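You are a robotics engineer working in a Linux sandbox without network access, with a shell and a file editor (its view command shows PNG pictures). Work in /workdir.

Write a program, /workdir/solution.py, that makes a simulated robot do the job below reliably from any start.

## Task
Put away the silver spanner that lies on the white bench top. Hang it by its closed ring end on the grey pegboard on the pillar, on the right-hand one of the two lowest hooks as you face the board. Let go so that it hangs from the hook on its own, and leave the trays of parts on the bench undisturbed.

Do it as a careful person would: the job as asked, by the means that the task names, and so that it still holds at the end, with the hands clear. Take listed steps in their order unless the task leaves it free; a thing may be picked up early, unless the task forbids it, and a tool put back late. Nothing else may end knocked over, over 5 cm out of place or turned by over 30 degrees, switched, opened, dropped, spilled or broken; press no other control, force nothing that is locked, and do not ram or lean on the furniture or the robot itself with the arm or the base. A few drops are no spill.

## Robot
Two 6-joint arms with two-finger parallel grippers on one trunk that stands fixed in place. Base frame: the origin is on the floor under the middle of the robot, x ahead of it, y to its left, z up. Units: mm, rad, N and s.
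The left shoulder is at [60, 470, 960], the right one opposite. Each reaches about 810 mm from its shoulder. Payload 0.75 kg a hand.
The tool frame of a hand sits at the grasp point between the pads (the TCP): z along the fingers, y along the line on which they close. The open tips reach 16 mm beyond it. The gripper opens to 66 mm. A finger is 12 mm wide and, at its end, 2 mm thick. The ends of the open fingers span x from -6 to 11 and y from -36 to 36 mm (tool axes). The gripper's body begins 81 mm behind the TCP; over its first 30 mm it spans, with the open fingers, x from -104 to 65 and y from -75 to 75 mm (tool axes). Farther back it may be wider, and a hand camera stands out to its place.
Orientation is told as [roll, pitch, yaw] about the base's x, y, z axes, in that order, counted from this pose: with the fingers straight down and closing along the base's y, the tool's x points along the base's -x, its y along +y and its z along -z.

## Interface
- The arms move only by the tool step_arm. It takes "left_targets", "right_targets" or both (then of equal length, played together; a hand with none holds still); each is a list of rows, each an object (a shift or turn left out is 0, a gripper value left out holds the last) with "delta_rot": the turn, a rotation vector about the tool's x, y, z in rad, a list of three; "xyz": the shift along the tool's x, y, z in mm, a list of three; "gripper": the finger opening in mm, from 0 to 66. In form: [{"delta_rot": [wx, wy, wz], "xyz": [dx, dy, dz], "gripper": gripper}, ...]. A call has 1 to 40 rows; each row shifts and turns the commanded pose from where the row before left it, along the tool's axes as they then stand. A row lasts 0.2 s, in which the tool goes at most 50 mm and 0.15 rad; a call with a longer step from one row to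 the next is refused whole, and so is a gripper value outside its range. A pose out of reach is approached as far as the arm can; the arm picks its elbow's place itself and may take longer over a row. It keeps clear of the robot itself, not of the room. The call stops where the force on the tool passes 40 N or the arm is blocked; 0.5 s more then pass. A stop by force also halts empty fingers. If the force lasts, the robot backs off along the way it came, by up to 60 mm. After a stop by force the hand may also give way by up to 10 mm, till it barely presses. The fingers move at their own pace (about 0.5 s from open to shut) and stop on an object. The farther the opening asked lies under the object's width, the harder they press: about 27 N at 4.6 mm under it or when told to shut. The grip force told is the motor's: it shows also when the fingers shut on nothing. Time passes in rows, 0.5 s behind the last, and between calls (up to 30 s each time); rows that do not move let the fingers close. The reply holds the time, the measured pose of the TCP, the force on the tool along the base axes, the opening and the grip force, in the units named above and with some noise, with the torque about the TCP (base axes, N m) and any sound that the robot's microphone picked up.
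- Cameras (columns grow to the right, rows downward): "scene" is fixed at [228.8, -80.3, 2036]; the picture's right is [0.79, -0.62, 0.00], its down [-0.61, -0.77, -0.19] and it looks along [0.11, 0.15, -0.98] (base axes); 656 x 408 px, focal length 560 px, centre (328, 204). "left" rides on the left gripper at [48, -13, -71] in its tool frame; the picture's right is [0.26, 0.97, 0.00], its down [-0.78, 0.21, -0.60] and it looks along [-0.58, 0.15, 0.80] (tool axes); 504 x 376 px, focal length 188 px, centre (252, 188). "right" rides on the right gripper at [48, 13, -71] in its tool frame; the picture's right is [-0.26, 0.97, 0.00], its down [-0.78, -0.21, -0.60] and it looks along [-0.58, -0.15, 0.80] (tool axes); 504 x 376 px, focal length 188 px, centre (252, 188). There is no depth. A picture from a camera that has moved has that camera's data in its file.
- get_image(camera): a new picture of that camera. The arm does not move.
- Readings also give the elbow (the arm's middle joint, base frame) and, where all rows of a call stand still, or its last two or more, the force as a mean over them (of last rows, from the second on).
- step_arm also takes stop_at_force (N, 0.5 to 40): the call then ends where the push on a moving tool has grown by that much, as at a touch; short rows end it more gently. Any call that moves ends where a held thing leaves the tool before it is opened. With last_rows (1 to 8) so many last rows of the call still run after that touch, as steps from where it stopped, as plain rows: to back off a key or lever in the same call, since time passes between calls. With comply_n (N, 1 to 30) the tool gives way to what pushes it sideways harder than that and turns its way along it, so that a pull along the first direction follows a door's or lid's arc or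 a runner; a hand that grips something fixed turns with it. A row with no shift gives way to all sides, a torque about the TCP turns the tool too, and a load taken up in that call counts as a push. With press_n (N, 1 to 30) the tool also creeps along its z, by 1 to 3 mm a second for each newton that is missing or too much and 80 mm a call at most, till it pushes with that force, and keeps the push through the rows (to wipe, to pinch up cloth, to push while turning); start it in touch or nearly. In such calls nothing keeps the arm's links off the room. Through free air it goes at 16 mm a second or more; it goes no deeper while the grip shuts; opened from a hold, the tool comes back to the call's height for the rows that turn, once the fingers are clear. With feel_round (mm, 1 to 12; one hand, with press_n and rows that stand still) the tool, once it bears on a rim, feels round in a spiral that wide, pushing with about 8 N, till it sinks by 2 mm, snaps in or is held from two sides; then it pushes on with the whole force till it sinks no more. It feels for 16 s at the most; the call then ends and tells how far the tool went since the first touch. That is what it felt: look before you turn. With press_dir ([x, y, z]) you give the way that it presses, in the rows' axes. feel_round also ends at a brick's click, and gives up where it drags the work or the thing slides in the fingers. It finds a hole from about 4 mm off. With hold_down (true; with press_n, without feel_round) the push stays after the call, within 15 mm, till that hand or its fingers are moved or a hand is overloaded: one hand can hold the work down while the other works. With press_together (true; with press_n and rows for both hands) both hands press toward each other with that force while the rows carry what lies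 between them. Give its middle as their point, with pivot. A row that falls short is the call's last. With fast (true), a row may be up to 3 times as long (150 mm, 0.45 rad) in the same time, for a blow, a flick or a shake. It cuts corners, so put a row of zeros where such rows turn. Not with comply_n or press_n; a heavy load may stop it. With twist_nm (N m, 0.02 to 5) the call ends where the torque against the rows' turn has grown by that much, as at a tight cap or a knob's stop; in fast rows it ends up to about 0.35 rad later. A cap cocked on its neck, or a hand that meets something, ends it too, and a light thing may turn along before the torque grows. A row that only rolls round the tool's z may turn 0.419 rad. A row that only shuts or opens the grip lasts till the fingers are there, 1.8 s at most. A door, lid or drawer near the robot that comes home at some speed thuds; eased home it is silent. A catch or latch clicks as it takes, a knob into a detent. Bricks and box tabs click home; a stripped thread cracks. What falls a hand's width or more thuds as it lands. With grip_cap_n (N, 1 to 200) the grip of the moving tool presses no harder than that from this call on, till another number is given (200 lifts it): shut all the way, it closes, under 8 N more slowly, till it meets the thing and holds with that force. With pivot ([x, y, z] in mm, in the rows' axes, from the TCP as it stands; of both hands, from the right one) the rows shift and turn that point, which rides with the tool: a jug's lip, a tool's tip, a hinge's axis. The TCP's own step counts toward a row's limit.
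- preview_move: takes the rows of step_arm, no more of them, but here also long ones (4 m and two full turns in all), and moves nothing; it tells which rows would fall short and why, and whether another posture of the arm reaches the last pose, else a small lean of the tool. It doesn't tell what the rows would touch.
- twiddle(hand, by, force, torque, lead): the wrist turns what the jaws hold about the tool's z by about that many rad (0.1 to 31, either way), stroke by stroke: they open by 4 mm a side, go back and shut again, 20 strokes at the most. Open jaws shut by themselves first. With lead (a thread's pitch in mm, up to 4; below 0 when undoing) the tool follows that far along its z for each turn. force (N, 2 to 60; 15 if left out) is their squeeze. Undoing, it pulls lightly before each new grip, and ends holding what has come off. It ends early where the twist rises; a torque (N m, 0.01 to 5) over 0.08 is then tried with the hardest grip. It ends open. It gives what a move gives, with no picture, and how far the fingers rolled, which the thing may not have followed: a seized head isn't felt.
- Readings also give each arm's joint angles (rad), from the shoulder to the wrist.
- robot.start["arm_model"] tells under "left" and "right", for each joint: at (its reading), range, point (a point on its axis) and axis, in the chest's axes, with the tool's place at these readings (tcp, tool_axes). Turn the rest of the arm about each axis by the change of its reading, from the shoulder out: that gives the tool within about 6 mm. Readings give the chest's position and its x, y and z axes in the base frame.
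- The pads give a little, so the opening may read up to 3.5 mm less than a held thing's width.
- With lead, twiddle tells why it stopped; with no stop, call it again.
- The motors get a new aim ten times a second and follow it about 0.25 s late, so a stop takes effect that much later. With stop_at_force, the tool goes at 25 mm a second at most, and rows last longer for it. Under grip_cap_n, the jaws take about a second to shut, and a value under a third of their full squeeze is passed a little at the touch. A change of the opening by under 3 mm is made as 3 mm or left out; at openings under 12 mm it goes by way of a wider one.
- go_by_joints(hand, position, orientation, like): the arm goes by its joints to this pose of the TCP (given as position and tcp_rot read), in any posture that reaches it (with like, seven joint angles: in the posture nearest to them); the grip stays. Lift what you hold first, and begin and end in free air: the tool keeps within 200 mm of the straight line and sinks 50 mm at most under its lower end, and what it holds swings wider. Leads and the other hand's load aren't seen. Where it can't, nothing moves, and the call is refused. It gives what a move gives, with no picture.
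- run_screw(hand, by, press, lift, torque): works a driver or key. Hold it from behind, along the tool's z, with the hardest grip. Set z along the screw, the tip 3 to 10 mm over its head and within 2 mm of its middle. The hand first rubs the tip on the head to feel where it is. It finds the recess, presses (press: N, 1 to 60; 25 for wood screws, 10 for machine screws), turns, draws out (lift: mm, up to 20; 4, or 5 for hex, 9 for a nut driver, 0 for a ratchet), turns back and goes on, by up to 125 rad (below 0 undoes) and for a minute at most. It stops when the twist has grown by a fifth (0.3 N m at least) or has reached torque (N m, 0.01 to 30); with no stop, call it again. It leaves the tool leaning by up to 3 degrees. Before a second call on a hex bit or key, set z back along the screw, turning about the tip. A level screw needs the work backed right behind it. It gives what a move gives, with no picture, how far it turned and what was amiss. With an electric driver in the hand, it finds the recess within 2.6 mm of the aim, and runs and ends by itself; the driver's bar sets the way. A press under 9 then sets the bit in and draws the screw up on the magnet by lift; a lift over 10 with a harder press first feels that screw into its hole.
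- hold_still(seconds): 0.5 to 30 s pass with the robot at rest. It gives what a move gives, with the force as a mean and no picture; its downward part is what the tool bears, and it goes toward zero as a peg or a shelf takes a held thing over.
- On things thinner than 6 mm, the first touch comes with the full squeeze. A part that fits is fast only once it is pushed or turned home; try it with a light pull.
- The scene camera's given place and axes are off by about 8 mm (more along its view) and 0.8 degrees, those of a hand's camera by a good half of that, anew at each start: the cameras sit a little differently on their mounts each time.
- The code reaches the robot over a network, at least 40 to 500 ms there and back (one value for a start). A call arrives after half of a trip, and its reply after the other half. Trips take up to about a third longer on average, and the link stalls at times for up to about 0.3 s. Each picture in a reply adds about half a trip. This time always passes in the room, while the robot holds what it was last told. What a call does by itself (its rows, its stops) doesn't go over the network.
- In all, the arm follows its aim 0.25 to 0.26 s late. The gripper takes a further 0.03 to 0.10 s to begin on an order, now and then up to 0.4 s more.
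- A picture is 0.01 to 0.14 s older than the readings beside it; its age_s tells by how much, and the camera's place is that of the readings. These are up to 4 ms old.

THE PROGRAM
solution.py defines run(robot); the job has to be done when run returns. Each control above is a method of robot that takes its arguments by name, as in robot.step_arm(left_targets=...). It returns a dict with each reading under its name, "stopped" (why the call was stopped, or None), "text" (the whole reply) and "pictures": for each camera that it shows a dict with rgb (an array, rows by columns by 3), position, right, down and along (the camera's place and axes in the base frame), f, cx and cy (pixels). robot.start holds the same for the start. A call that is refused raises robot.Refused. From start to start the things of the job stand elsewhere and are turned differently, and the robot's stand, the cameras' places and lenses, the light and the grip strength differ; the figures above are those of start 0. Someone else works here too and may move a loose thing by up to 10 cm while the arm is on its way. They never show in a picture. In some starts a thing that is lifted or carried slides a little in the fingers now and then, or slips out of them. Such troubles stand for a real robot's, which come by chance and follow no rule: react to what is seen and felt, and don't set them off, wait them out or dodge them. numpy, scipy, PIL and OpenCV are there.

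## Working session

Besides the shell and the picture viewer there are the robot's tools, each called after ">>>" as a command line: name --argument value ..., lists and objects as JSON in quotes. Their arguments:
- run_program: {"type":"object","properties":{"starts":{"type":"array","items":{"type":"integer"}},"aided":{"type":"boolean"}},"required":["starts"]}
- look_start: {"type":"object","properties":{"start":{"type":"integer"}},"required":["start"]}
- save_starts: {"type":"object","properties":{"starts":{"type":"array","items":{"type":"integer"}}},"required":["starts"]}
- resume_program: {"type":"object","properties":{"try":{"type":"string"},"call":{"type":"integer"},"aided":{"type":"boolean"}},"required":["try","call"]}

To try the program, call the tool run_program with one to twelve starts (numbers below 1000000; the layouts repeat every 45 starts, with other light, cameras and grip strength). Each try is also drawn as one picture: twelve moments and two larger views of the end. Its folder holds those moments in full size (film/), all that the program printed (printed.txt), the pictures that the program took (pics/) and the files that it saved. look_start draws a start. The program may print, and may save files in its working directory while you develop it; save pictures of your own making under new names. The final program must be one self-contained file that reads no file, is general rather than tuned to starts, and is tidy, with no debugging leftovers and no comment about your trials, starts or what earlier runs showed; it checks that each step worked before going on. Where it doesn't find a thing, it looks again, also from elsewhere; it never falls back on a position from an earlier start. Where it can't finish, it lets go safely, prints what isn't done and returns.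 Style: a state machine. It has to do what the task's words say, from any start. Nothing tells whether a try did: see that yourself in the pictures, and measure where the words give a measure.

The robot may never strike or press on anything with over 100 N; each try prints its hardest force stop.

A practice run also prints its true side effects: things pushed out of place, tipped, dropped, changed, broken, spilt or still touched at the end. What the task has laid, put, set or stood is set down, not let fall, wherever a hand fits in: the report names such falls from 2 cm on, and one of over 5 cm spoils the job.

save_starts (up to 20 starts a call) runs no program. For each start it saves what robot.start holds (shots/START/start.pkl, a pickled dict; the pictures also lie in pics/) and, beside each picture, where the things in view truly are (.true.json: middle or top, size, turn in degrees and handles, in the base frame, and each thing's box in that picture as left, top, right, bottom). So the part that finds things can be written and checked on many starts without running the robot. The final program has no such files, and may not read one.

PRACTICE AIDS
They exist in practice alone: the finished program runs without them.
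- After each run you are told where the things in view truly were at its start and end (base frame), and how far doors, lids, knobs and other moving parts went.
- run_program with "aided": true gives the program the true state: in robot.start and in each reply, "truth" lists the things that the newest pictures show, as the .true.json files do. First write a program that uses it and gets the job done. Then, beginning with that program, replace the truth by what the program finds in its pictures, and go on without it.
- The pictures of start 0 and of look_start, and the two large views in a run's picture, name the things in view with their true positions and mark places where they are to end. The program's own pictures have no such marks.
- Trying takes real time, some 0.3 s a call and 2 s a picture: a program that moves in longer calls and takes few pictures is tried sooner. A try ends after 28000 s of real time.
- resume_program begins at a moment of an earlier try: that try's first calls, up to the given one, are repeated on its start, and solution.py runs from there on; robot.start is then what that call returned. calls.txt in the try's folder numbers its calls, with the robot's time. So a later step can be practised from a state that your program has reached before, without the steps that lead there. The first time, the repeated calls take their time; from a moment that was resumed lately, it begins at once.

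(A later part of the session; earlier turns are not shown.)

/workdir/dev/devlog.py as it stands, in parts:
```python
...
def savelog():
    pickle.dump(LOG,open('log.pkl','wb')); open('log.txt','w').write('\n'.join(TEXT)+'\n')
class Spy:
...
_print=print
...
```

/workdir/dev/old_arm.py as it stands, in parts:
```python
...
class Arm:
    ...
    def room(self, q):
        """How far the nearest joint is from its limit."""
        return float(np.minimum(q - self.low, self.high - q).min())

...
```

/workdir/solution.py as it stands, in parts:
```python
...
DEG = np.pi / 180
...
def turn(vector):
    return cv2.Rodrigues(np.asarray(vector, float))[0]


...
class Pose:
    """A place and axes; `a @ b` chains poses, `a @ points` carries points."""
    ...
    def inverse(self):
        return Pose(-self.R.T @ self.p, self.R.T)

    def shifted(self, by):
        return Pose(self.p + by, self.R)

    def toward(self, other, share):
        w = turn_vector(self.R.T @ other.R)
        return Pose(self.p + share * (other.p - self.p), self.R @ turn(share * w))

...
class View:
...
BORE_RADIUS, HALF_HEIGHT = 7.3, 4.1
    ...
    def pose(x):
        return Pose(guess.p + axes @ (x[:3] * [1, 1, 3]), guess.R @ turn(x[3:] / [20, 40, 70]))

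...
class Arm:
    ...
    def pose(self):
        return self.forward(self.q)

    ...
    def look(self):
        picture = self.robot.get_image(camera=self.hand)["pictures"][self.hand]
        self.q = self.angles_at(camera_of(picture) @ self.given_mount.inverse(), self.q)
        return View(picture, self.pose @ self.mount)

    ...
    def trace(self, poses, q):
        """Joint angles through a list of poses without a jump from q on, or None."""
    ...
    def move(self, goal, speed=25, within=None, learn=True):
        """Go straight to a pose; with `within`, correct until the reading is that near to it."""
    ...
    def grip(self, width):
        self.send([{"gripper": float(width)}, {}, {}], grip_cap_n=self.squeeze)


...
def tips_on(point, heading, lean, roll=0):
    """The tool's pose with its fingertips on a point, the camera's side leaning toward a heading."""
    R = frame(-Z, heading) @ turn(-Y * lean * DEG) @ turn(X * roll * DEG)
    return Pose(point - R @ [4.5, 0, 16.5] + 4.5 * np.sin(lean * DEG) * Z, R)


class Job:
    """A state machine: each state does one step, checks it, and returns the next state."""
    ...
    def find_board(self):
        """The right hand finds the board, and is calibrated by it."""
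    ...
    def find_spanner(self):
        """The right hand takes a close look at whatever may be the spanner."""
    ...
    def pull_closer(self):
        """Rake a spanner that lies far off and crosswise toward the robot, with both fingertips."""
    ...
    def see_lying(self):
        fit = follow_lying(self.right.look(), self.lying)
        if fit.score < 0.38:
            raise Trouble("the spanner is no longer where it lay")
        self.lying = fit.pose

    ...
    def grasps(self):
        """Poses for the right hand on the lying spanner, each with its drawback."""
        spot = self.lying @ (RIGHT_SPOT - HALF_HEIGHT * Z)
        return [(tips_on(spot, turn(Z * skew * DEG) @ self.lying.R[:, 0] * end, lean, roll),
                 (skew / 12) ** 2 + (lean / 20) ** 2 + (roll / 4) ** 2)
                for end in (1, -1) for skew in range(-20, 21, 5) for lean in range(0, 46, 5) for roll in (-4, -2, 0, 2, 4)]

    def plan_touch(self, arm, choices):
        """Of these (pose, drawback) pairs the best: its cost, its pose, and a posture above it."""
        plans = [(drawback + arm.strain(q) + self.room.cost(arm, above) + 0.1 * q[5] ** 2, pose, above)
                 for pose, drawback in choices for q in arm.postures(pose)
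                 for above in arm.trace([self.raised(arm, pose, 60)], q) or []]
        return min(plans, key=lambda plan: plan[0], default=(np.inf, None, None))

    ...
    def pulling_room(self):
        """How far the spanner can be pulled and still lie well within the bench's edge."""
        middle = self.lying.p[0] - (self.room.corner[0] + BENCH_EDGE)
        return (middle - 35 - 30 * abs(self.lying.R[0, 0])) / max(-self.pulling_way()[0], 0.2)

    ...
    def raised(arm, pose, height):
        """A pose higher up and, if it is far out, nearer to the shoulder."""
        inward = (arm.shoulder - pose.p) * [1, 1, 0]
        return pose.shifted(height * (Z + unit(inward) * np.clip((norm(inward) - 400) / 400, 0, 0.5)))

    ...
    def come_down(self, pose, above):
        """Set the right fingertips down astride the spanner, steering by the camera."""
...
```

```bash
cd /workdir && python3 dev/grasps.py 5; cat dev/lib.py; cat dev/ex5.py; cat runs/026_start18/printed.txt; ls runs/026_start18
```

```text
011_start0 lean -25 roll -0.2 w 13.6 ok 32s spot [17.1 -1.  13.4] along [19.5  1.   3. ] skew 0 ring ahead True 804.0
011_start11 lean -5 roll 0.0 w 13.1 SLIP 5s spot [20.2 -0.2  8.7] along [23.3  0.2 -5.9] skew 0 ring ahead True 804.0
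011_start11 lean -5 roll 0.1 w 13.4 ok 32s spot [21.3 -2.6 12.6] along [24.1  2.6 -1.8] skew 0 ring ahead True 804.0
012_start13 lean -20 roll -2.2 w 13.2 ok 47s spot [22.  -0.1  5.6] along [27.  -1.8 -3.8] skew 5 ring ahead True 804.0
012_start14 lean -25 roll 2.1 w 13.3 SLIP 3s spot [18.9  1.8 11.5] along [22.1  1.   2. ] skew -11 ring ahead True 804.0
012_start14 lean -20 roll 1.6 w 13.3 ok 33s spot [19.1  1.6 12.3] along [22.1  0.   1.5] skew -6 ring ahead True 804.0
012_start2 lean -15 roll -2.1 w 13.3 ok 33s spot [20.3  2.2  8.7] along [24.1 -2.5 -2.8] skew 0 ring ahead True 804.0
012_start28 lean -20 roll -1.9 w 13.4 ok 37s spot [20.6 -2.   9.5] along [24.5  0.2 -0.6] skew 6 ring ahead True 804.0
012_start6 lean -25 roll 1.9 w 13.3 ok 37s spot [-3.6 -2.6 18.9] along [15.8 -1.8 -0.7] skew 6 ring ahead False 804.0
013_start13 lean -25 roll -1.9 w 13.2 ok 40s spot [21.5 -0.5  6.3] along [26.4 -1.3 -1.5] skew 5 ring ahead True 804.0
013_start16 lean -11 roll -0.1 w 13.4 ok 40s spot [23.9  1.6 10.1] along [27.2 -1.7 -2.3] skew 0 ring ahead True 804.0
013_start2 lean -0 roll -0.5 w 13.3 ok 32s spot [15.9  3.6  9.9] along [18.5 -3.5 -6.1] skew -1 ring ahead True 804.0
014_start10 lean -0 roll 0.5 w 13.2 ok 32s spot [-7.6 -2.5 11.9] along [19.1 -2.6 -4.1] skew 0 ring ahead False 804.0
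014_start18 lean -5 roll -0.9 w 13.3 SLIP 16s spot [-6.8  4.  14.1] along [18.   4.  -2.8] skew 0 ring ahead False 804.0
014_start19 lean -41 roll -1.8 w 13.3 ok 40s spot [19.1 -2.9  4.6] along [25.7 -0.8  0.8] skew 12 ring ahead True 804.0
014_start26 lean -0 roll -0.3 w 13.1 ok 31s spot [19.2  2.1  9.9] along [21.7 -2.1 -6.1] skew 0 ring ahead True 804.0
014_start29 lean -21 roll -0.3 w 0.0 SLIP 0s spot [23.4 -0.2  6.1] along [28.1 -1.6 -2.7] skew 5 ring ahead True 804.0
014_start29 lean -20 roll -0.6 w 13.3 SLIP 12s spot [23.6  0.7  0.2] along [30.2 -2.9 -8.1] skew 5 ring ahead True 804.0
014_start29 lean -5 roll -0.4 w 13.3 ? spot [18.  -0.7  9.1] along [21.1  0.5 -5.6] skew 0 ring ahead True 802.0
014_start4 lean -5 roll -0.1 w 13.5 ok 36s spot [-6.5  0.9 13.3] along [17.8  0.9 -3.6] skew 0 ring ahead False 804.0
014_start5 lean -15 roll 0.0 w 13.3 SLIP 4s spot [15.  -0.6  9.8] along [18.8 -0.3 -3.3] skew 5 ring ahead True 804.0
014_start5 lean -36 roll -1.3 w 13.3 SLIP 4s spot [21.2 -4.1 -3.7] along [32.1 -2.9 -6.4] skew 15 ring ahead True 804.0
014_start5 lean -25 roll -1.4 w 13.3 SLIP 5s spot [20.5 -3.5  0. ] along [28.5  1.3 -7.8] skew 5 ring ahead True 804.0
014_start5 lean -15 roll -0.1 w 13.3 SLIP 5s spot [17.2 -0.9  9.3] along [21.   0.7 -3.2] skew 0 ring ahead True 804.0
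014_start5 lean -10 roll -0.4 w 13.7 SLIP 16s spot [21.1  1.   8.9] along [24.6 -1.1 -4. ] skew 0 ring ahead True 804.0
026_start18 lean -5 roll 2.6 w 13.3 ok 34s spot [ 5.7 -0.5 17.3] along [ 5.9 -0.5  1.4] skew 1 ring ahead False 804.0
026_start29 lean -15 roll -0.7 w 13.7 SLIP 3s spot [9.9 3.4 7.9] along [14.1 -4.  -6.4] skew 4 ring ahead True 804.0
026_start29 lean -15 roll -1.6 w 13.7 SLIP 15s spot [ 1.1 -2.4 15.4] along [ 3.9  2.4 -1.5] skew 0 ring ahead True 804.0
026_start29 lean -0 roll -0.6 w 13.7 ok 31s spot [ 7.9  0.5 10.6] along [10.4 -0.6 -5.4] skew 1 ring ahead True 804.0
026_start5 lean -5 roll 0.4 w 13.7 ok 34s spot [ 5.  -2.  13.8] along [ 6.3 -2.  -2.1] skew 0 ring ahead False 804.0
026_start8 lean -25 roll 3.6 w 13.0 SLIP 3s spot [ 2.6 -2.  22.5] along [11.8  0.1  5.2] skew 22 ring ahead False 804.0
026_start8 lean -20 roll 2.1 w 13.6 SLIP 6s spot [-3.8 -2.7 21.2] along [16.8 -1.5  2.1] skew 7 ring ahead False 804.0
026_start8 lean -15 roll 1.8 w 13.0 ok 49s spot [-0.2 -1.2 23.3] along [13.5 -0.3  5.8] skew 6 ring ahead False 804.0
import pickle,json,glob,time,sys
for _f in sorted(glob.glob('/workdir/src/p[0-9]*.py')): exec(compile(open(_f).read(),_f,'exec'))
np.set_printoptions(suppress=True,precision=2,linewidth=200)
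def start(s): return pickle.load(open(f'/workdir/shots/{s}/start.pkl','rb'))
def truth(s): return json.load(open(f'/workdir/shots/{s}/pics/000_scene.true.json'))['things']
def log(run): return pickle.load(open(f'/workdir/runs/{run}/log.pkl','rb'))
def draw(view,outlines,centre=None,size=None,zoom=3,camera=None,g=.7,text='',px=()):
    im=(255*(view.rgb[:,:,::-1]/255.)**g).astype(np.uint8)
    if centre is None: centre=view.centre; size=2*view.centre
    size=np.broadcast_to(size,2)
    o=np.array(centre)-size/2
    M=np.array([[zoom,0,-zoom*(o[0]-.5)-.5],[0,zoom,-zoom*(o[1]-.5)-.5]])
    im=cv2.warpAffine(im,M,tuple((size*zoom).astype(int)),flags=cv2.INTER_CUBIC)
    for k,ol in enumerate(outlines):
        pts=(ol[0]+ol[1])/2 if ol.ndim==3 else ol
        for q in (view.pixels(pts,camera)-o)*zoom:
            if np.abs(q).max()<5000: cv2.circle(im,(int(q[0]),int(q[1])),1 if zoom>1.5 or ol.ndim==2 else 0,[(0,0,255),(0,255,255),(255,128,0)][k%3],-1)
    for q in px:
        q=(q-o)*zoom; cv2.circle(im,(int(q[0]),int(q[1])),3,(0,255,0),1)
    cv2.putText(im,text,(3,14),0,.45,(255,0,255),1)
    return im
def sheet(ims,cols,out='/workdir/v/m.png'):
    H=max(i.shape[0] for i in ims);W=max(i.shape[1] for i in ims)
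    ims=[np.pad(i,((0,H-i.shape[0]),(0,W-i.shape[1]),(0,0))) for i in ims]
    while len(ims)%cols: ims.append(np.zeros((H,W,3),np.uint8))
    cv2.imwrite(out,np.vstack([np.hstack(ims[i:i+cols]) for i in range(0,len(ims),cols)]))
def run(robot):
    np.set_printoptions(suppress=True,precision=1)
    S={'r':robot.hold_still(seconds=.5)}
    R=from_rpy(S['r']['right_tcp_rot'])
    def go(v,n=1,**k):
        g={'gripper':k.pop('g')} if 'g' in k else {}
        S['r']=r=robot.step_arm(right_targets=[dict(xyz=(R.T@np.array(v,float)/n).tolist(),**g)]*n+[{}],**k); return r
    def st(tag):
        r=S['r']; return f"{tag}: z {r['right_position'][2]} w {r['right_gripper_width']} gf {r['right_grip_force']} Fz {r['right_ft_force'][2]}"
    def show():
        r=robot.get_image(camera="right"); sp=[t for t in r['truth'] if t['name']=='spanner'][0]
        return f"{sp['centre'][2]-r['pictures']['right']['position'][2]:.1f}/{sp['tilt']}"
    print('lean',np.degrees(np.arcsin(R[2,:2])),st('begin'),show())
    if PRE: go([0,0,8],2); go(unit(R[:,0]*[1,1,0])*PRE,4); go([0,0,-8],4); print(S["r"]["right_position"])
    if PRESS: go([0,0,-PRESS],3); print(st('pressed'),show())
    go([0,0,0],3,g=GRIP,**({'grip_cap_n':CAP} if CAP else {})); print(st('shut'),show())
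    go([0,0,PRESS+45],10); print(st('lifted'),show())
    out=[]
    for i in range(3):
        r=robot.hold_still(seconds=4); out.append(f"{r['t']:.0f}:{r['right_gripper_width']}:{show()}")
        if r['right_gripper_width']<3: break
    print(*out)
Trouble in thread: the ring has caught on the hook.
Trouble in thread: the spanner is not to be seen in the left hand.
Trouble in go_to_hook: the left hand has lost the spanner.
Trouble in find_spanner: the spanner is not to be seen.
Trouble in find_spanner: the spanner is not to be seen.
Trouble in find_spanner: the spanner is not to be seen.
Trouble in find_spanner: the spanner is not to be seen.
Trouble in find_spanner: the spanner is not to be seen.
Trouble in find_spanner: the spanner is not to be seen.
Trouble in find_spanner: the spanner is not to be seen.
Not done: the spanner is not seen to hang on the hook.
find_boar find_hook find_span pick_up pull_clos find_span pick_up hand_over go_to_hoo thread recover go_to_hoo thread recover go_to_hoo recover find_span recover find_span recover find_span recover find_span recover find_span recover find_span recover find_span recover give_up t=744
calls.txt
film
film.png
log.pkl
log.txt
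pics
printed.txt
solution.py
```

```bash
cd /workdir && grep -v "  mv " runs/026_start18/log.txt | cut -c1-230 | sed -n 1,200p
```

```text
[0] == find_board
[1]    settle left [-0.   -0.34  1.59  0.    1.9  -0.  ]
[2]    settle right [ 0.   -0.34  1.59 -0.01  1.9   0.  ]
[17] look 0 right find_board [584.0, -78.0, 804.0] 142.0 1
[17]    sight_board True [ 427.43  111.52 1041.08] [-0.21  0.04  0.04  5.    0.52 -0.53] 124
[20] look 1 right find_board [584.0, -78.0, 804.0] 142.0 1
[20]    sight_board True [ 431.08  114.43 1017.38] [-0.8  -0.03 -0.09  4.9  -0.01 -0.7 ] 153
[24] look 2 right find_board [584.0, -78.0, 804.0] 142.0 1
[24]    sight_board True [ 434.02  115.79 1014.42] [-1.27  0.07  0.13  4.88 -0.44 -0.41] 114
[24] == find_hook
[41] look 3 left find_hook [584.0, -78.0, 804.0] 142.0 1
[41]    sight_board True [ 428.68  117.27 1012.92] [-0.81 -0.08 -0.34  2.48  1.46  2.43] 105
[44] look 4 left find_hook [584.0, -78.0, 804.0] 142.0 1
[44]    sight_board True [ 428.66  117.27 1011.94] [-0.77 -0.02 -0.18  2.26  1.31  2.75] 78
[49] look 5 left find_hook [584.0, -78.0, 804.0] 142.0 1
[49]    sight_board True [ 428.14  117.28 1012.56] [-1.13 -0.19 -0.02  1.96  1.27  2.84] 100
[49]    find_hook [  0.  75. 225.] 0.49
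[49] == find_spanner
[50]    grip right 66 66.0
[58] look 6 right find_spanner [584.0, -78.0, 804.0] 142.0 1
[58]    find_lying [564.6 -72.5 798.5] 145 [0.53 0.82 0.47 0.45] | [ 837.  -417.   808.1] -79 [0.29 0.73 0.3  0.33] | [ 824.  -415.1  818. ] -80 [0.28 0.72 0.31 0.34] |
[66] look 7 right find_spanner [584.0, -78.0, 804.0] 142.0 1
[66]    find_lying [574.3 -70.9 797.2] 144 [0.56 0.85 0.45 0.53] | [ 464.4 -136.1  806.4] 34 [0.15 0.56 0.12 0.1 ] |
[66] == pick_up
[66]    plan_touch 13.46 [ 0.89  0.78  1.18  2.17 -0.94 -1.54]
[66] == pull_closer
[66]    plan_touch 1.71 [ 0.6   0.71  1.33  0.55  0.42 -0.84]
[99] == find_spanner
[100]    grip right 66 66.0
[106] look 8 right find_spanner [524.0, -161.0, 804.0] 143.0 1
[106]    find_lying [ 514.4 -153.3  797.8] 144 [0.56 0.79 0.45 0.63] | [ 535.3 -168.8  796.2] -37 [0.24 0.73 0.23 0.05] |
[106] == pick_up
[106]    plan_touch 0.56 [ 0.65  0.65  1.22 -0.17  1.2   1.3 ]
[110]    grip right 48 47.9
[119] look 9 right pick_up [524.0, -161.0, 804.0] 143.0 1
[119]    follow_lying [ 513.3 -151.6  796.7] 145 [0.63 0.75 0.47 0.73]
[122] look 10 right pick_up [524.0, -161.0, 804.0] 143.0 1
[122]    follow_lying [ 513.8 -150.7  798.3] 145 [0.66 0.71 0.52 0.81]
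[131] look 11 right pick_up [524.0, -161.0, 804.0] 143.0 1
[131]    follow_lying [ 514.5 -149.8  794.9] 144 [0.61 0.8  0.51 0.36]
[137]    grip right 0 13.3
[141] == hand_over
[143]    grip left 48 47.9
[156] look 12 left hand_over [96.0, -12.0, 1186.0] 179.0 110
[156]    find_held [ 105.   -54.1 1175.8] -159 [0.47 0.67 0.53 0.2 ] ring off [  9.3 -21.3   1.3] ang 21.77
[156]    find_held [ 105.1  -54.4 1175.7] -160 [0.47 0.67 0.53 0.2 ] ring off [  9.6 -22.1   1.2] ang 21.46
[162] look 13 left hand_over [96.0, -13.0, 1186.0] 179.0 110
[162]    find_held [  93.6  -14.7 1180.5] 179 [0.5  0.72 0.36 0.42] ring off [-6.3 11.2  1.3] ang 21.75
[167] look 14 left hand_over [96.0, -14.0, 1186.0] 179.0 110
[167]    find_held [  94.   -16.6 1181.5] 179 [0.53 0.58 0.5  0.51] ring off [ 0.4 -1.5  0.6] ang 3.33
[169]    grip left 0 9.9
[171]    grip right 40 40.1
[174] == go_to_hook
[180] look 15 left go_to_hook [96.0, -13.0, 1186.0] 180.0 111
[180]    find_held [  95.1  -18.3 1186.2] -178 [0.55 0.69 0.53 0.11] ring off [2.4 0.8 1.5] ang 4.54
[189] == thread
[189] look 16 left thread [239.0, 200.0, 1231.0] 174.0 140
[189]    find_held [ 233.6  192.8 1226.1] 178 [ 0.61  0.55  0.69 -0.02] ring off [-0.9  0.   0.5] ang 2.58
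[189]    see_ring stage 0 err [-2.7  1.8 -3.6] aside 4.49 wire 54.88 inhand [44.1  0.9 16.2] [-0.95  0.02 -0.32] drift [-1.  -3.6  2.5]
[192] look 17 left thread [265.0, 194.0, 1222.0] 177.0 144
[192]    find_held [ 259.9  188.  1216.7] -180 [ 0.61  0.55  0.7  -0.  ] ring off [-0.7  0.5  0.5] ang 2.43
[192]    see_ring stage 1 err [-3.6 -0.5  0.3] aside 3.02 wire 26.66 inhand [44.1  0.5 15.2] [-0.95  0.02 -0.3 ] drift [-0.1 -3.2  1.6]
[194] look 18 left thread [266.0, 193.0, 1222.0] 177.0 146
[194]    find_held [ 260.7  184.7 1218.4] -178 [ 0.62  0.64  0.68 -0.07] ring off [ 0.6 -0.3 -0.2] ang 1.45
[194]    see_ring stage 1 err [-0.6 -1.9 -1. ] aside 2.2 wire 23.99 inhand [44.2  0.7 15.8] [-0.95  0.04 -0.31] drift [-0.6 -3.5  2.4]
[196] look 19 left thread [270.0, 194.0, 1211.0] 176.0 145
[196]    find_held [ 265.5  187.7 1206.3] -180 [0.62 0.57 0.69 0.02] ring off [-0.7  0.3  0.4] ang 1.06
[196]    see_ring stage 2 err [-3.9 -1.2  0.2] aside 3.52 wire 14.02 inhand [44.2  0.5 15. ] [-0.95  0.02 -0.3 ] drift [-0.3 -2.9  2.3]
[198] look 20 left thread [273.0, 191.0, 1212.0] 176.0 145
[198]    find_held [ 268.3  183.6 1207.3] -178 [ 0.64  0.65  0.71 -0.04] ring off [0.1 0.2 0.2] ang 1.25
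[198]    see_ring stage 2 err [-1.  -4.3  1.3] aside 4.29 wire 13.77 inhand [44.3  0.4 15. ] [-0.95  0.04 -0.29] drift [-0.2 -2.8  2. ]
[200] look 21 left thread [271.0, 195.0, 1208.0] 176.0 146
[200]    find_held [ 265.9  187.  1204.4] -179 [ 0.61  0.65  0.66 -0.06] ring off [ 0.4 -0.3 -0.4] ang 0.94
[200]    see_ring stage 2 err [-1.8 -1.1 -4.1] aside 3.71 wire 9.55 inhand [44.3  0.6 15.6] [-0.95  0.04 -0.31] drift [-0.5 -2.9  2.7]
[202] look 22 left thread [273.0, 200.0, 1214.0] 175.0 145
[202]    find_held [ 268.2  194.8 1208.5] 178 [ 0.61  0.51  0.71 -0.02] ring off [-1.5  0.6  0.8] ang 2.93
[202]    see_ring stage 2 err [-1.8  3.4  3.4] aside 3.37 wire 15.68 inhand [44.1  0.4 13.8] [-0.96 -0.   -0.28] drift [-0.5 -3.2  2.4]
[205] look 23 left thread [270.0, 190.0, 1209.0] 179.0 147
[205]    find_held [ 265.1  182.1 1205.6] -176 [ 0.6   0.66  0.65 -0.01] ring off [ 1.6 -0.6 -0.9] ang 3.2
[205]    see_ring stage 2 err [-1.8 -3.3 -4.7] aside 5.13 wire 9.73 inhand [44.3  0.6 15.7] [-0.95  0.04 -0.31] drift [-0.1 -2.5  2.6]
[207] look 24 left thread [274.0, 197.0, 1214.0] 176.0 144
[207]    find_held [ 268.8  190.3 1209.1] 180 [0.63 0.57 0.72 0.01] ring off [-0.9  0.3  0.5] ang 1.73
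[207]    see_ring stage 2 err [-1.   0.8  3.9] aside 1.31 wire 15.44 inhand [44.2  0.5 14.7] [-0.96  0.02 -0.29] drift [-0.5 -3.   2.2]
[209] look 25 left thread [272.0, 193.0, 1210.0] 177.0 146
[209]    find_held [ 267.3  184.5 1206.2] -178 [ 0.62  0.62  0.68 -0.01] ring off [ 0.8 -0.3 -0.4] ang 1.62
[209]    see_ring stage 2 err [-0.5 -2.7 -1.8] aside 3.02 wire 10.56 inhand [44.3  0.6 15.6] [-0.95  0.04 -0.31] drift [-0.4 -2.8  2.1]
[211] look 26 left thread [276.0, 195.0, 1203.0] 176.0 144
[211]    find_held [ 270.5  189.1 1198. ] 179 [ 0.62  0.55  0.71 -0.03] ring off [-0.8  0.3  0.4] ang 1.6
[211]    see_ring stage 3 err [-3.2 -1.2 -0.6] aside 3.27 wire 5.6 inhand [44.2  0.5 14.7] [-0.96  0.02 -0.29] drift [-0.1 -2.7  2. ]
[213] look 27 left thread [275.0, 194.0, 1203.0] 177.0 145
[213]    find_held [ 270.   185.9 1199.3] -178 [ 0.6   0.6   0.66 -0.03] ring off [ 1.1 -0.5 -0.6] ang 2.22
[213]    see_ring stage 3 err [-2.  -1.8 -2.4] aside 3.37 wire 4.11 inhand [44.3  0.8 16.1] [-0.95  0.04 -0.31] drift [ 0.1 -2.6  2.5]
[215] look 28 left thread [278.0, 196.0, 1199.0] 176.0 144
[215]    find_held [ 273.6  190.6 1194.4] 180 [0.63 0.54 0.73 0.01] ring off [-1.   0.5  0.5] ang 1.92
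[215]    see_ring stage 4 err [-4.2  0.6  2.3] aside 2.58 wire 2.63 inhand [44.2  0.5 14.9] [-0.95  0.02 -0.3 ] drift [ 0.4 -2.7  1.9]
[215] PRINT Trouble in thread: the ring has caught on the hook.
[215] == recover
[217]    grip left 0 9.9
[218]    grip right 48 48.3
[227] == go_to_hook
[227] look 29 left go_to_hook [243.0, 196.0, 1233.0] 178.0 141
[227]    find_held [ 237.1  187.7 1229.4] -177 [ 0.61  0.63  0.66 -0.02] ring off [ 1.4 -0.7 -0.6] ang 2.32
[228] == thread
[228] look 30 left thread [241.0, 198.0, 1234.0] 177.0 139
[228]    find_held [ 236.   191.3 1228.9] -180 [0.62 0.56 0.7  0.02] ring off [-1.5  0.7  0.8] ang 2.33
[228]    see_ring stage 0 err [-1.2  2.9  0.9] aside 3.0 wire 56.62 inhand [44.4  0.5 14.7] [-0.96  0.02 -0.29] drift [-1.5 -3.5  2.5]
[231] look 31 left thread [266.0, 194.0, 1219.0] 177.0 142
[231]    find_held [ 260.7  188.  1214.5] -179 [ 0.61  0.5   0.71 -0.  ] ring off [-1.7  0.5  1.8] ang 3.53
[231]    see_ring stage 1 err [-3.7 -0.  -0.3] aside 3.42 wire 26.28 inhand [44.8  0.5 12.2] [-0.97  0.02 -0.24] drift [-0.7 -3.1  2.1]
[234] look 32 left thread [264.0, 192.0, 1220.0] 177.0 145
[234]    find_held [ 259.   183.2 1216.3] -178 [0.62 0.61 0.68 0.02] ring off [ 0.6 -0.3 -0.3] ang 1.65
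[234]    see_ring stage 1 err [-2.2 -3.5 -3.9] aside 5.21 wire 22.81 inhand [45.   0.6 12.9] [-0.97  0.05 -0.25] drift [-0.8 -3.1  3.2]
[236] look 33 left thread [272.0, 196.0, 1210.0] 175.0 144
[236]    find_held [ 266.8  188.8 1206.3] -180 [ 0.63  0.56  0.72 -0.04] ring off [-0.8  0.5  0.5] ang 1.51
[236]    see_ring stage 2 err [-2.6 -0.3 -0.1] aside 2.35 wire 12.91 inhand [44.9  0.3 11.9] [-0.97  0.04 -0.23] drift [-0.3 -3.   2.7]
[238] look 34 left thread [273.0, 195.0, 1214.0] 176.0 145
[238]    find_held [ 267.5  186.5 1210.3] -178 [0.64 0.6  0.71 0.02] ring off [ 0.6 -0.4 -0.4] ang 1.1
[238]    see_ring stage 2 err [-0.1 -1.   1.6] aside 1.21 wire 13.06 inhand [44.9  0.6 12.8] [-0.97  0.05 -0.25] drift [-0.8 -2.7  3.1]
[240] look 35 left thread [276.0, 196.0, 1203.0] 175.0 144
[240]    find_held [ 270.3  186.4 1200. ] -179 [0.62 0.64 0.67 0.02] ring off [-0.1  0.1  0.2] ang 0.71
[240]    see_ring stage 3 err [-2.4 -1.9 -0.7] aside 3.1 wire 5.11 inhand [45.   0.5 12.6] [-0.97  0.06 -0.24] drift [-0.3 -2.5  3.1]
[242] look 36 left thread [275.0, 196.0, 1202.0] 174.0 145
[242]    find_held [ 270.3  188.  1197.9] -179 [0.62 0.6  0.68 0.06] ring off [-0.6  0.4  0.5] ang 1.18
[242]    see_ring stage 3 err [-2.7 -1.6 -1.9] aside 3.65 wire 4.83 inhand [45.   0.3 11.7] [-0.97  0.05 -0.22] drift [-0.4 -2.   2.7]
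[244] look 37 left thread [280.0, 196.0, 1198.0] 175.0 146
[244]    find_held [ 274.5  190.3 1194.1] 179 [0.64 0.49 0.75 0.03] ring off [-0.4  0.3  0.2] ang 2.07
[244]    see_ring stage 4 err [-2.1 -1.4  0.3] aside 2.27 wire 2.28 inhand [44.8  0.2 11.2] [-0.97  0.02 -0.22] drift [ 0.1 -2.   2.5]
[247] look 38 left thread [290.0, 193.0, 1184.0] 177.0 139
[247]    find_held [ 285.3  185.1 1180.3] -176 [0.63 0.62 0.69 0.02] ring off [ 0.6 -0.3 -0. ] ang 2.17
[247]    see_ring stage 5 err [-0.2 -1.1  0.1] aside 1.08 wire 1.1 inhand [45.1  0.4 11.8] [-0.97  0.05 -0.22] drift [ 0.1 -2.1  1.7]
[252] look 39 left thread [312.0, 195.0, 1162.0] 173.0 121
[252]    find_held [ 308.1  188.7 1158.1] -177 [ 0.54  0.54  0.59 -0.  ] ring off [-0.5  0.3  0.1] ang 0.86
[252]    see_ring stage 6 err [-4.4  0.3  1.4] aside 3.18 wire 2.31 inhand [45.2  0.2 11.2] [-0.98  0.05 -0.21] drift [ 2.3 -2.1  0.8]
[254] look 40 left thread [315.0, 193.0, 1160.0] 172.0 120
[254]    find_held [ 311.8  188.7 1155.6] 180 [0.51 0.44 0.6  0.01] ring off [-1.4  0.6  0.5] ang 2.06
[254]    see_ring stage 6 err [-2.3 -1.8 -0.4] aside 2.87 wire 2.27 inhand [45.3 -0.1  9.6] [-0.98  0.03 -0.19] drift [ 2.5 -1.8  0.9]
[259] look 41 left thread [347.0, 191.0, 1148.0] 170.0 100
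[259]    find_held [ 344.4  190.4 1144.4] 179 [0.42 0.4  0.45 0.18] ring off [-2.8  0.6  0.8] ang 6.44
[259]    find_held [ 344.4  190.4 1144.4] 179 [0.42 0.4  0.45 0.18] ring off [-2.8  0.6  0.8] ang 6.43
[259]    see_ring stage 7 err [-3.9 -3.4 -3. ] aside 5.92 wire 4.68 inhand [46.   0.1  6.7] [-0.99 -0.   -0.13] drift [3.4 1.5 1.5]
[263] look 42 left thread [343.0, 192.0, 1151.0] 177.0 98
[263]    find_held [ 339.3  190.3 1149.3] 179 [0.22 0.36 0.18 0.01] ring off [ 5.6 -0.5  1.6] ang 6.53
[263]    find_held [ 342.7  183.3 1167.2] -163 [0.28 0.28 0.3  0.13] ring off [25.9  5.6 10.3] ang 22.48
[263] PRINT Trouble in thread: the spanner is not to be seen in the left hand.
[263] == recover
[265]    grip left 0 4.1
[286] == go_to_hook
[286] PRINT Trouble in go_to_hook: the left hand has lost the spanner.
[286] == recover
[287]    grip left 0 0.3
[289]    grip left 48 47.6
[289] == find_spanner
[290]    grip right 66 66.0
[294] look 43 right find_spanner [394.0, 125.0, 4.0] 64.0 179
[294]    find_lying [439.2 -63.  790. ] 92 [0.13 0.52 0.18 0.12] | [445.7 -84.9 792.4] -97 [0.13 0.46 0.13 0.18] |
[310] look 44 right find_spanner [394.0, 125.0, 4.0] 64.0 179
[310]    find_lying [ 833.9 -419.1  810.6] -78 [0.29 0.72 0.33 0.33] | [ 822.8 -418.6  819.1] -80 [0.29 0.7  0.33 0.34] | [ 803.9 -268.4  817.2] -39 [0.24 0.45 0.32 0.26] |
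[317] look 45 right find_spanner [394.0, 125.0, 4.0] 64.0 179
[317]    find_lying [ 807.3 -304.   817.3] -179 [0.12 0.45 0.05 0.21] | [ 768.6 -295.2  802.4] 170 [0.12 0.48 0.07 0.17] |
[320] look 46 right find_spanner [394.0, 125.0, 4.0] 64.0 179
[320]    find_lying [ 834.1 -433.   817.2] 96 [0.19 0.53 0.15 0.38] | [ 773.3 -300.1  806.6] -8 [0.12 0.46 0.12 0.16] |
[327] look 47 right find_spanner [394.0, 125.0, 4.0] 64.0 179
[327]    find_lying [ 834.3 -413.7  806.7] 100 [0.28 0.83 0.25 0.4 ] | [ 843.6 -192.   792.9] 99 [0.23 0.66 0.15 0.38] | [ 703.3 -432.6  800.9] 99 [0.19 0.6  0.25 0.23] |
[334] look 48 right find_spanner [394.0, 125.0, 4.0] 64.0 179
[334]    find_lying [ 762.4 -333.1  806.6] 178 [0.14 0.62 0.09 0.15] | [ 801.9 -289.4  799.7] 3 [0.14 0.74 0.21 0.03] |
[341] look 49 right find_spanner [394.0, 125.0, 4.0] 64.0 179
[341]    find_lying [ 703.8 -197.3  803.6] 92 [0.21 0.64 0.25 0.28] | [ 835.7 -173.8  802.2] -91 [0.2  0.65 0.14 0.32] | [688.6 185.4 812.2] 98 [0.19 0.54 0.25 0.24] |
[348] look 50 right find_spanner [394.0, 125.0, 4.0] 64.0 179
[348]    find_lying [ 351.  -185.7  894.1] 93 [0.27 0.96 0.27 0.32] | [ 264.  -103.4  897.8] -170 [0.2  0.45 0.19 0.24] | [ 231.1 -107.4  895.2] 26 [0.19 0.59 0.26 0.14] |
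[358] look 51 right find_spanner [394.0, 125.0, 4.0] 64.0 179
[358]    find_lying [ 932.9 -658.   800. ] -90 [0.25 0.88 0.25 0.37] | [ 709.5 -434.   803.9] 92 [0.17 0.7  0.24 0.14] | [ 850.6 -749.4  804.9] 156 [0.14 0.47 0.16 0.16] |
[366] look 52 right find_spanner [394.0, 125.0, 4.0] 64.0 179
[366]    find_lying [ 349.3 -353.7  895.2] 93 [0.28 0.97 0.28 0.35] | [ 354.1 -218.8  882.5] 93 [0.22 0.84 0.22 0.26] | [ 250.9 -259.9  893.6] -174 [0.17 0.48 0.2  0.14] |
[372] look 53 right find_spanner [394.0, 125.0, 4.0] 64.0 179
[372]    find_lying [ 256.8 -248.6  890.9] -68 [0.15 0.63 0.13 0.15] | [ 410.7 -290.2  891.6] -97 [0.14 0.47 0.11 0.29] |
[372] PRINT Trouble in find_spanner: the spanner is not to be seen.
[372] == recover
[372] == find_spanner
[376]    grip right 66 66.0
[380] look 54 right find_spanner [394.0, 125.0, 4.0] 64.0 179
[380]    find_lying [ 833.6 -420.4  810.7] -79 [0.27 0.72 0.28 0.35] | [ 823.6 -420.   818.6] -79 [0.27 0.7  0.3  0.33] | [ 702.  -187.9  805.6] -87 [0.21 0.67 0.26 0.25] |
[386] look 55 right find_spanner [394.0, 125.0, 4.0] 64.0 179
[386]    find_lying [ 782.5 -300.   811.7] 1 [0.13 0.75 0.08 0.04] | [ 751.8 -338.   813.8] 179 [0.12 0.63 0.05 0.13] |
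[394] look 56 right find_spanner [394.0, 125.0, 4.0] 64.0 179
[394]    find_lying [ 838.4 -417.9  803.1] 99 [0.29 0.82 0.25 0.46] | [ 833.8 -196.4  800.4] -96 [0.22 0.65 0.17 0.4 ] | [ 841.7 -190.4  795.8] 98 [0.2  0.69 0.17 0.33] |
[401] look 57 right find_spanner [394.0, 125.0, 4.0] 64.0 179
[401]    find_lying [ 835.6 -421.3  791.8] -91 [0.19 0.21 0.33 0.32] | [ 760.5 -326.6  796. ] -4 [0.11 0.44 0.07 0.14] |
[407] look 58 right find_spanner [394.0, 125.0, 4.0] 64.0 179
[407]    find_lying [ 942.6 -232.3  788.6] -60 [0.24 0.49 0.23 0.49] | [ 706.6 -178.7  799.5] -89 [0.21 0.61 0.25 0.32] | [677.3 169.3 808.2] 98 [0.19 0.54 0.25 0.25] |
[415] look 59 right find_spanner [394.0, 125.0, 4.0] 64.0 179
[415]    find_lying [ 351.3 -183.8  894.6] 93 [0.28 0.96 0.27 0.34] | [259.5 144.  896.7] 61 [0.21 0.9  0.13 0.09] | [ 232.1 -108.   892.8] 26 [0.19 0.62 0.24 0.16] |
[421] look 60 right find_spanner [394.0, 125.0, 4.0] 64.0 179
[421]    find_lying [262.5 -78.2 897.7] -67 [0.21 0.81 0.12 0.31] | [399.2 -52.  897.8] -95 [0.15 0.46 0.17 0.25] |
[428] look 61 right find_spanner [394.0, 125.0, 4.0] 64.0 179
[428]    find_lying [ 938.9 -661.5  795.2] -91 [0.26 0.89 0.26 0.38] | [ 726.  -661.8  796.2] -82 [0.24 0.57 0.12 0.29] | [ 710.8 -434.9  802.8] 93 [0.18 0.7  0.22 0.17] |
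[436] look 62 right find_spanner [394.0, 125.0, 4.0] 64.0 179
[436]    find_lying [ 351.1 -361.6  894. ] 93 [0.27 0.96 0.25 0.36] | [ 355.2 -225.7  881.6] 93 [0.22 0.84 0.24 0.22] | [ 259.7 -265.   901.8] -174 [0.17 0.51 0.21 0.14] |
[436] PRINT Trouble in find_spanner: the spanner is not to be seen.
[436] == recover
[436] == find_spanner
```

```bash
cd /workdir && awk '/^\[24[0-9]\]|^\[25[0-9]\]|^\[26[0-9]\]|^\[27[0-9]\]|^\[28[0-6]\]/' runs/026_start18/log.txt | grep -E "mv|see_ring|grip" | cut -c1-250; cat dev/th.py; python3 dev/th.py 026_start18:15,31,39,40,41,42
```

```text
[240]   mv l 4 [ 296.  192. 1219.] err [ 0.  -0.6 -0.3] [-0.   0.  -0.2] q [ 1.24 -0.34  1.65 -0.75  1.23 -2.05] lag [ 1. 31.  0.  7.  3.  0.] F [  2. -12.  10.] w 9.9
[240]    see_ring stage 3 err [-2.4 -1.9 -0.7] aside 3.1 wire 5.11 inhand [45.   0.5 12.6] [-0.97  0.06 -0.24] drift [-0.3 -2.5  3.1]
[242]   mv l 3 [ 296.  193. 1219.] err [-0.4 -0.2 -2. ] [-0.   0.  -0.2] q [ 1.23 -0.34  1.65 -0.74  1.24 -2.06] lag [  2.  -6.  25.  -2. -11.   5.] F [ -5.  10. -11.] w 9.9
[242]    see_ring stage 3 err [-2.7 -1.6 -1.9] aside 3.65 wire 4.83 inhand [45.   0.3 11.7] [-0.97  0.05 -0.22] drift [-0.4 -2.   2.7]
[244]   mv l 3 [ 300.  193. 1213.] err [ 0.2 -0.7  0.7] [-0.1  0.   0. ] q [ 1.2  -0.34  1.65 -0.71  1.21 -2.07] lag [ 2. 33. -4. -2.  6.  3.] F [  3. -12.   8.] w 9.9
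[244]    see_ring stage 4 err [-2.1 -1.4  0.3] aside 2.27 wire 2.28 inhand [44.8  0.2 11.2] [-0.97  0.02 -0.22] drift [ 0.1 -2.   2.5]
[247]   mv l 9 [ 308.  191. 1201.] err [0.8 0.2 0.5] [-0.3  0.3 -0.2] q [ 1.23 -0.36  1.77 -0.86  1.11 -1.93] lag [ -9.  29.  -2.  16.  -1. -12.] F [  4. -13.   8.] w 9.9
[247]    see_ring stage 5 err [-0.2 -1.1  0.1] aside 1.08 wire 1.1 inhand [45.1  0.4 11.8] [-0.97  0.05 -0.22] drift [ 0.1 -2.1  1.7]
[252]   mv l 23 [ 324.  193. 1185.] err [-0.3  0.8  1.4] [-0.7  0.2 -0.4] q [ 1.26 -0.39  2.04 -1.34  0.97 -1.61] lag [-6. 22.  2. 11. -6. -3.] F [  2. -12.   5.] w 9.9
[252]    see_ring stage 6 err [-4.4  0.3  1.4] aside 3.18 wire 2.31 inhand [45.2  0.2 11.2] [-0.98  0.05 -0.21] drift [ 2.3 -2.1  0.8]
[254]   mv l 3 [ 326.  193. 1184.] err [ 0.9 -1.   0.2] [-0.2 -0.  -0. ] q [ 1.25 -0.38  2.03 -1.33  0.96 -1.63] lag [-0.  1. 13. -4.  2.  7.] F [-5. 10. -6.] w 9.5
[254]    see_ring stage 6 err [-2.3 -1.8 -0.4] aside 2.87 wire 2.27 inhand [45.3 -0.1  9.6] [-0.98  0.03 -0.19] drift [ 2.5 -1.8  0.9]
[259]   mv l 18 [ 349.  192. 1178.] err [ 0.8  0.1 -1.8] [-0.1  0.3  0.1] q [ 1.19 -0.32  2.18 -1.79  0.92 -1.25] lag [ 0.  0.  1.  8. -4. -1.] F [-1. -1.  5.] w 9.2
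[259]    see_ring stage 7 err [-3.9 -3.4 -3. ] aside 5.92 wire 4.68 inhand [46.   0.1  6.7] [-0.99 -0.   -0.13] drift [3.4 1.5 1.5]
[263]   mv l 9 [ 350.  193. 1178.] err [-0.5 -1.6 -1.3] [ 0.5 -0.2 -0.4] q [ 1.13 -0.39  2.2  -1.76  0.73 -1.27] lag [  3.  33.   3. -10.   1.   2.] F [  4. -12.   0.] w 4.1
[265]    grip left 0 4.1
[267]   mv l 3 [ 349.  192. 1177.] err [ 0.5 -2.  -1. ] [-0.5  0.3 -0.2] q [ 1.14 -0.38  2.19 -1.77  0.76 -1.24] lag [-2.  3. 13.  2. -8.  9.] F [-6. 14. -6.] w 4.4
[271]   mv l 18 [ 326.  192. 1184.] err [ 1.4 -0.3  3. ] [-0.1 -0.5 -0.1] q [ 1.18 -0.43  2.02 -1.17  0.81 -1.72] lag [-5. 31. 10. -8. -8.  1.] F [ 8. -7. -5.] w 4.1
[276]   mv l 20 [ 310.  192. 1200.] err [ 3.4 -0.8 -1.6] [ 0.3 -0.6 -0. ] q [ 1.12 -0.39  1.78 -0.67  1.   -2.07] lag [ -4.   3.  21. -12. -17.   2.] F [ 2.  6. -8.] w 4.1
[279]   mv l 9 [ 303.  192. 1211.] err [ 4.  -1.3 -4.7] [ 0.4 -0.1  0.2] q [ 1.09 -0.35  1.66 -0.51  1.12 -2.16] lag [ -4.   6.  24.  -8. -16.   4.] F [  1.   7. -15.] w 4.1
[280]   mv l 4 [ 299.  192. 1217.] err [ 3.  -0.4 -4.7] [0.5 0.1 0.5] q [ 1.11 -0.35  1.64 -0.52  1.15 -2.15] lag [-6. 38. 23. -9. -8. 10.] F [  9.  -4. -13.] w 4.1
[282]   mv l 4 [ 295.  192. 1224.] err [ 3.3  0.5 -4.4] [0.4 0.4 0.7] q [ 1.12 -0.35  1.61 -0.51  1.18 -2.15] lag [-10.  38.  20.  -3.  -5.   9.] F [  6.  -5. -11.] w 3.7
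[284]   mv l 5 [ 289.  192. 1236.] err [ 0.1  0.7 -0.5] [ 0.3 -0.5 -0.1] q [ 1.15 -0.36  1.57 -0.53  1.22 -2.16] lag [ 1. 27. 23. -4. -8.  2.] F [ 3. -2. -8.] w 0.3
[286]   mv l 7 [ 262.  192. 1249.] err [ 0.5  1.  -0.6] [-0.3  0.1  0. ] q [ 1.3  -0.4   1.59 -0.67  1.28 -2.05] lag [ -6.  25.   8.   9. -11.  -3.] F [  6. -11.   9.] w 0.3
# overlay of hook model and ring fit on threading pictures
exec(open('dev/lib.py').read())
import re
def V(e): return View(e['pic'],Pose(*e['cam']))
def corner(run):
    l=[l for l in open(f'runs/{run}/log.txt') if 'sight_board True' in l][-1]
    return np.array(re.search(r'\[([-\d\. ]+)\]',l[l.index('True'):]).group(1).split(),float)
def board(run,e):
    v=V(e); f=fit_holes(v,dark_spots(v.rgb),Pose(corner(run)).inverse()@v.camera,[(11,330),(7,330),(4,450),(3,450)])
    return f and (v.camera@f[0].inverse(),f[1])
if __name__=='__main__':
  ims=[]
  for a in sys.argv[1:]:
    run,idx=a.split(':'); Lg=log(run)
    for i in map(int,idx.split(',')):
        e=Lg[i]; v=V(e); b=board(run,e); S=Pose(*e['fits'][-1][:2]); ol=[S@spanner_outline(v,S)[0]]
        if b: ol+=[b[0]@(HOOK_AXIS+[0,75,225]),b[0]@b[1]]
        ims.append(draw(v,ol,centre=v.pixels(S@RING)+[0,-5],size=130,zoom=3.5,g=.6,text=f'{run} {i}'))
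  sheet(ims,4)
```

View /workdir/v/m.png

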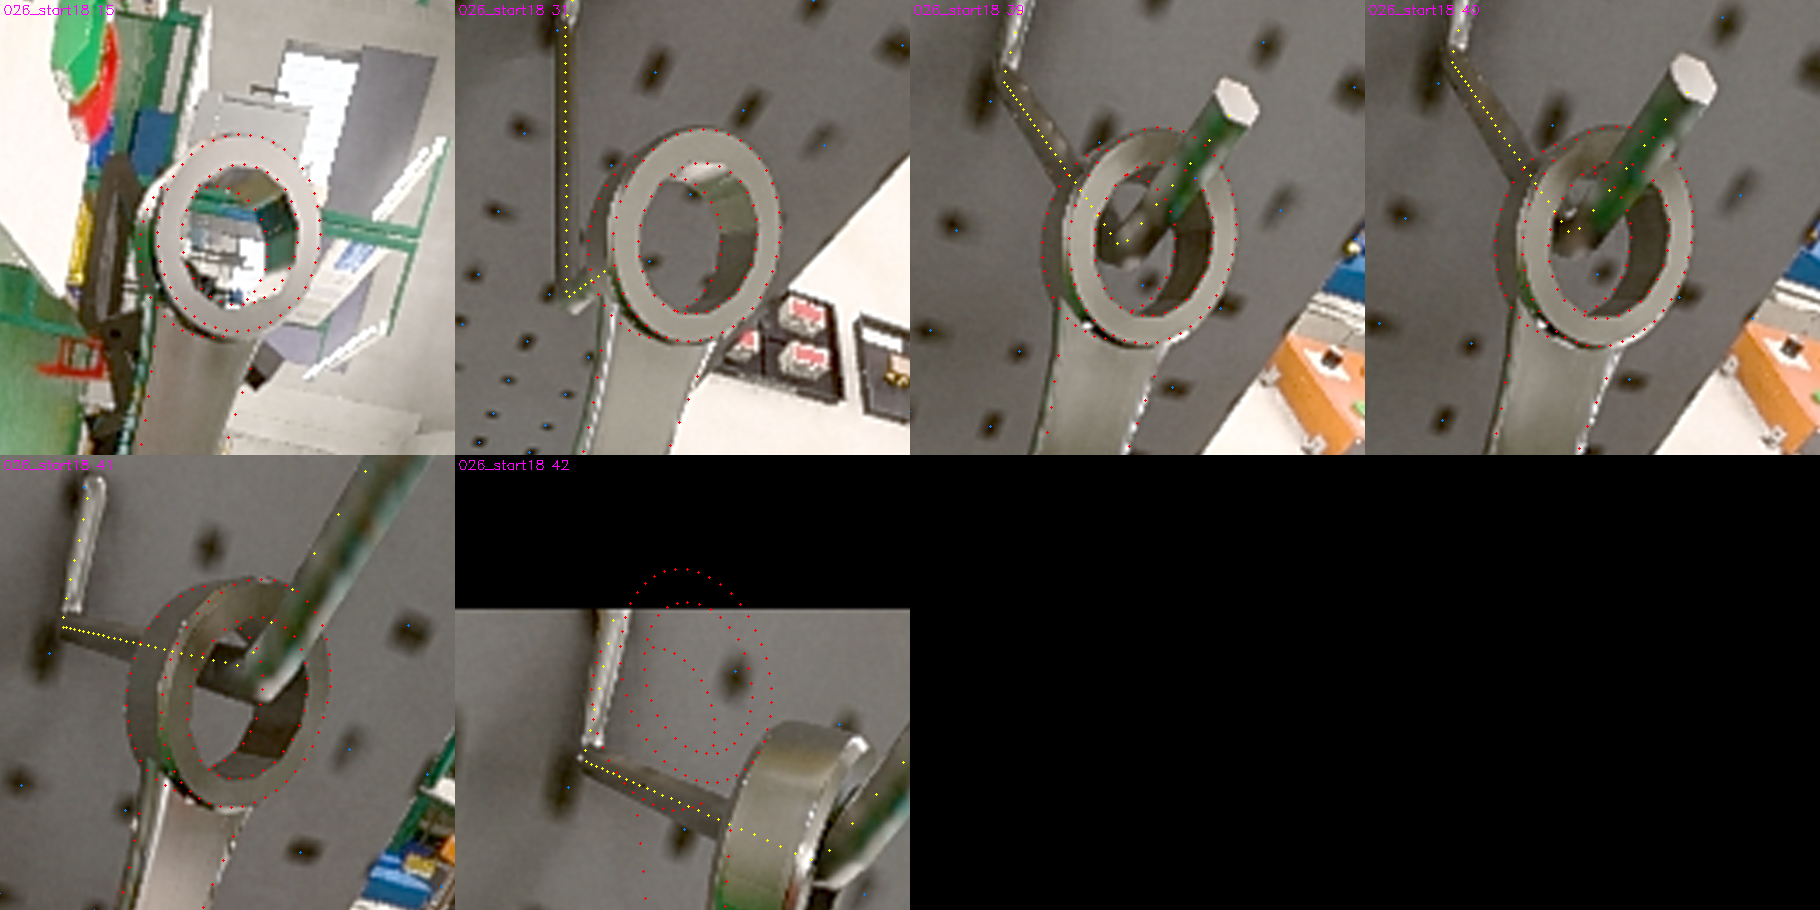

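```bash
cd /workdir && cat > dev/ex6.py <<'EOF'

# ---- grasp experiment
def run(robot):
    spy=Spy(robot); job=Job(spy); arm=job.right; out=[]
    try:
        job.find_board(); job.hook=Pose(job.room.corner+[0,75,225])
        job.find_spanner()
        while job.plan_touch(arm,[g for g in job.grasps() if g[1]<0.3])[0]>3 and job.pulls<2 and job.pulling_room()>25:
            job.pull_closer(); job.find_spanner()
        for lean,roll,skew,cap,along in COMBOS:
            arm.squeeze=cap
            spot=job.lying@(along*X-HALF_HEIGHT*Z)
            cost,grasp,above=job.plan_touch(arm,[(tips_on(spot,turn(Z*skew*DEG)@job.lying.R[:,0]*end,lean,roll),0) for end in (1,-1)])
            if cost>30: _print((lean,roll,skew,cap,along),'no reach'); continue
            ws=[]
            try:
                job.come_down(grasp,above); h=arm.pose.inverse()@job.lying
                arm.grip(0); ws.append(arm.width); base=arm.pose; TAG[0]=f'{lean},{roll},{skew},{cap}'
                arm.move(base.shifted(25*Z),speed=8); ws.append(arm.width)
                up=job.raised(arm,base,45)
                arm.move(up,speed=20); ws.append(arm.width); arm.look()
                ax=job.lying.R[:,0]
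                for a in (25,-25,0):
                    g=Pose(up.p,turn(ax*a*DEG)@up.R)
                    if arm.trace([arm.pose.toward(g,s) for s in (.25,.5,.75,1)],arm.q): arm.move(g,speed=25); ws.append(arm.width)
                arm.look()
                arm.move(base.shifted(12*Z),speed=12); arm.move(base.shifted(-1*Z),speed=4,learn=False); ws.append(arm.width)
                arm.load=None; arm.grip(48); arm.move(job.raised(arm,base,60)); res='ok'
                job.see_lying()
            except Trouble as t:
                res='TROUBLE '+str(t)[-40:]
                arm.grip(48); arm.move(job.raised(arm,arm.pose,40)); job.find_spanner()
            _print((lean,roll,skew,cap,along),'ring ahead' if h.R[0,0]<0 else 'ring back',f'{(h.inverse()@[4.5,0,16])[0]:.0f}',*ws,res)
    finally: savelog()
EOF
cat > dev/ex6.sh <<'EOF'
cd /workdir; (cat src/p[0-9]*.py dev/devlog.py; echo "COMBOS=$1"; cat dev/ex6.py) > solution.py
EOF
bash dev/ex6.sh "[(l,0,0,c,7) for c in (10,200) for l in (0,15,30)]+[(10,4,0,10,7),(10,-4,0,10,7),(10,0,20,10,7),(10,0,-20,10,7),(10,0,0,10,20),(10,0,0,10,-5)]"
```

```text
(no output)
```

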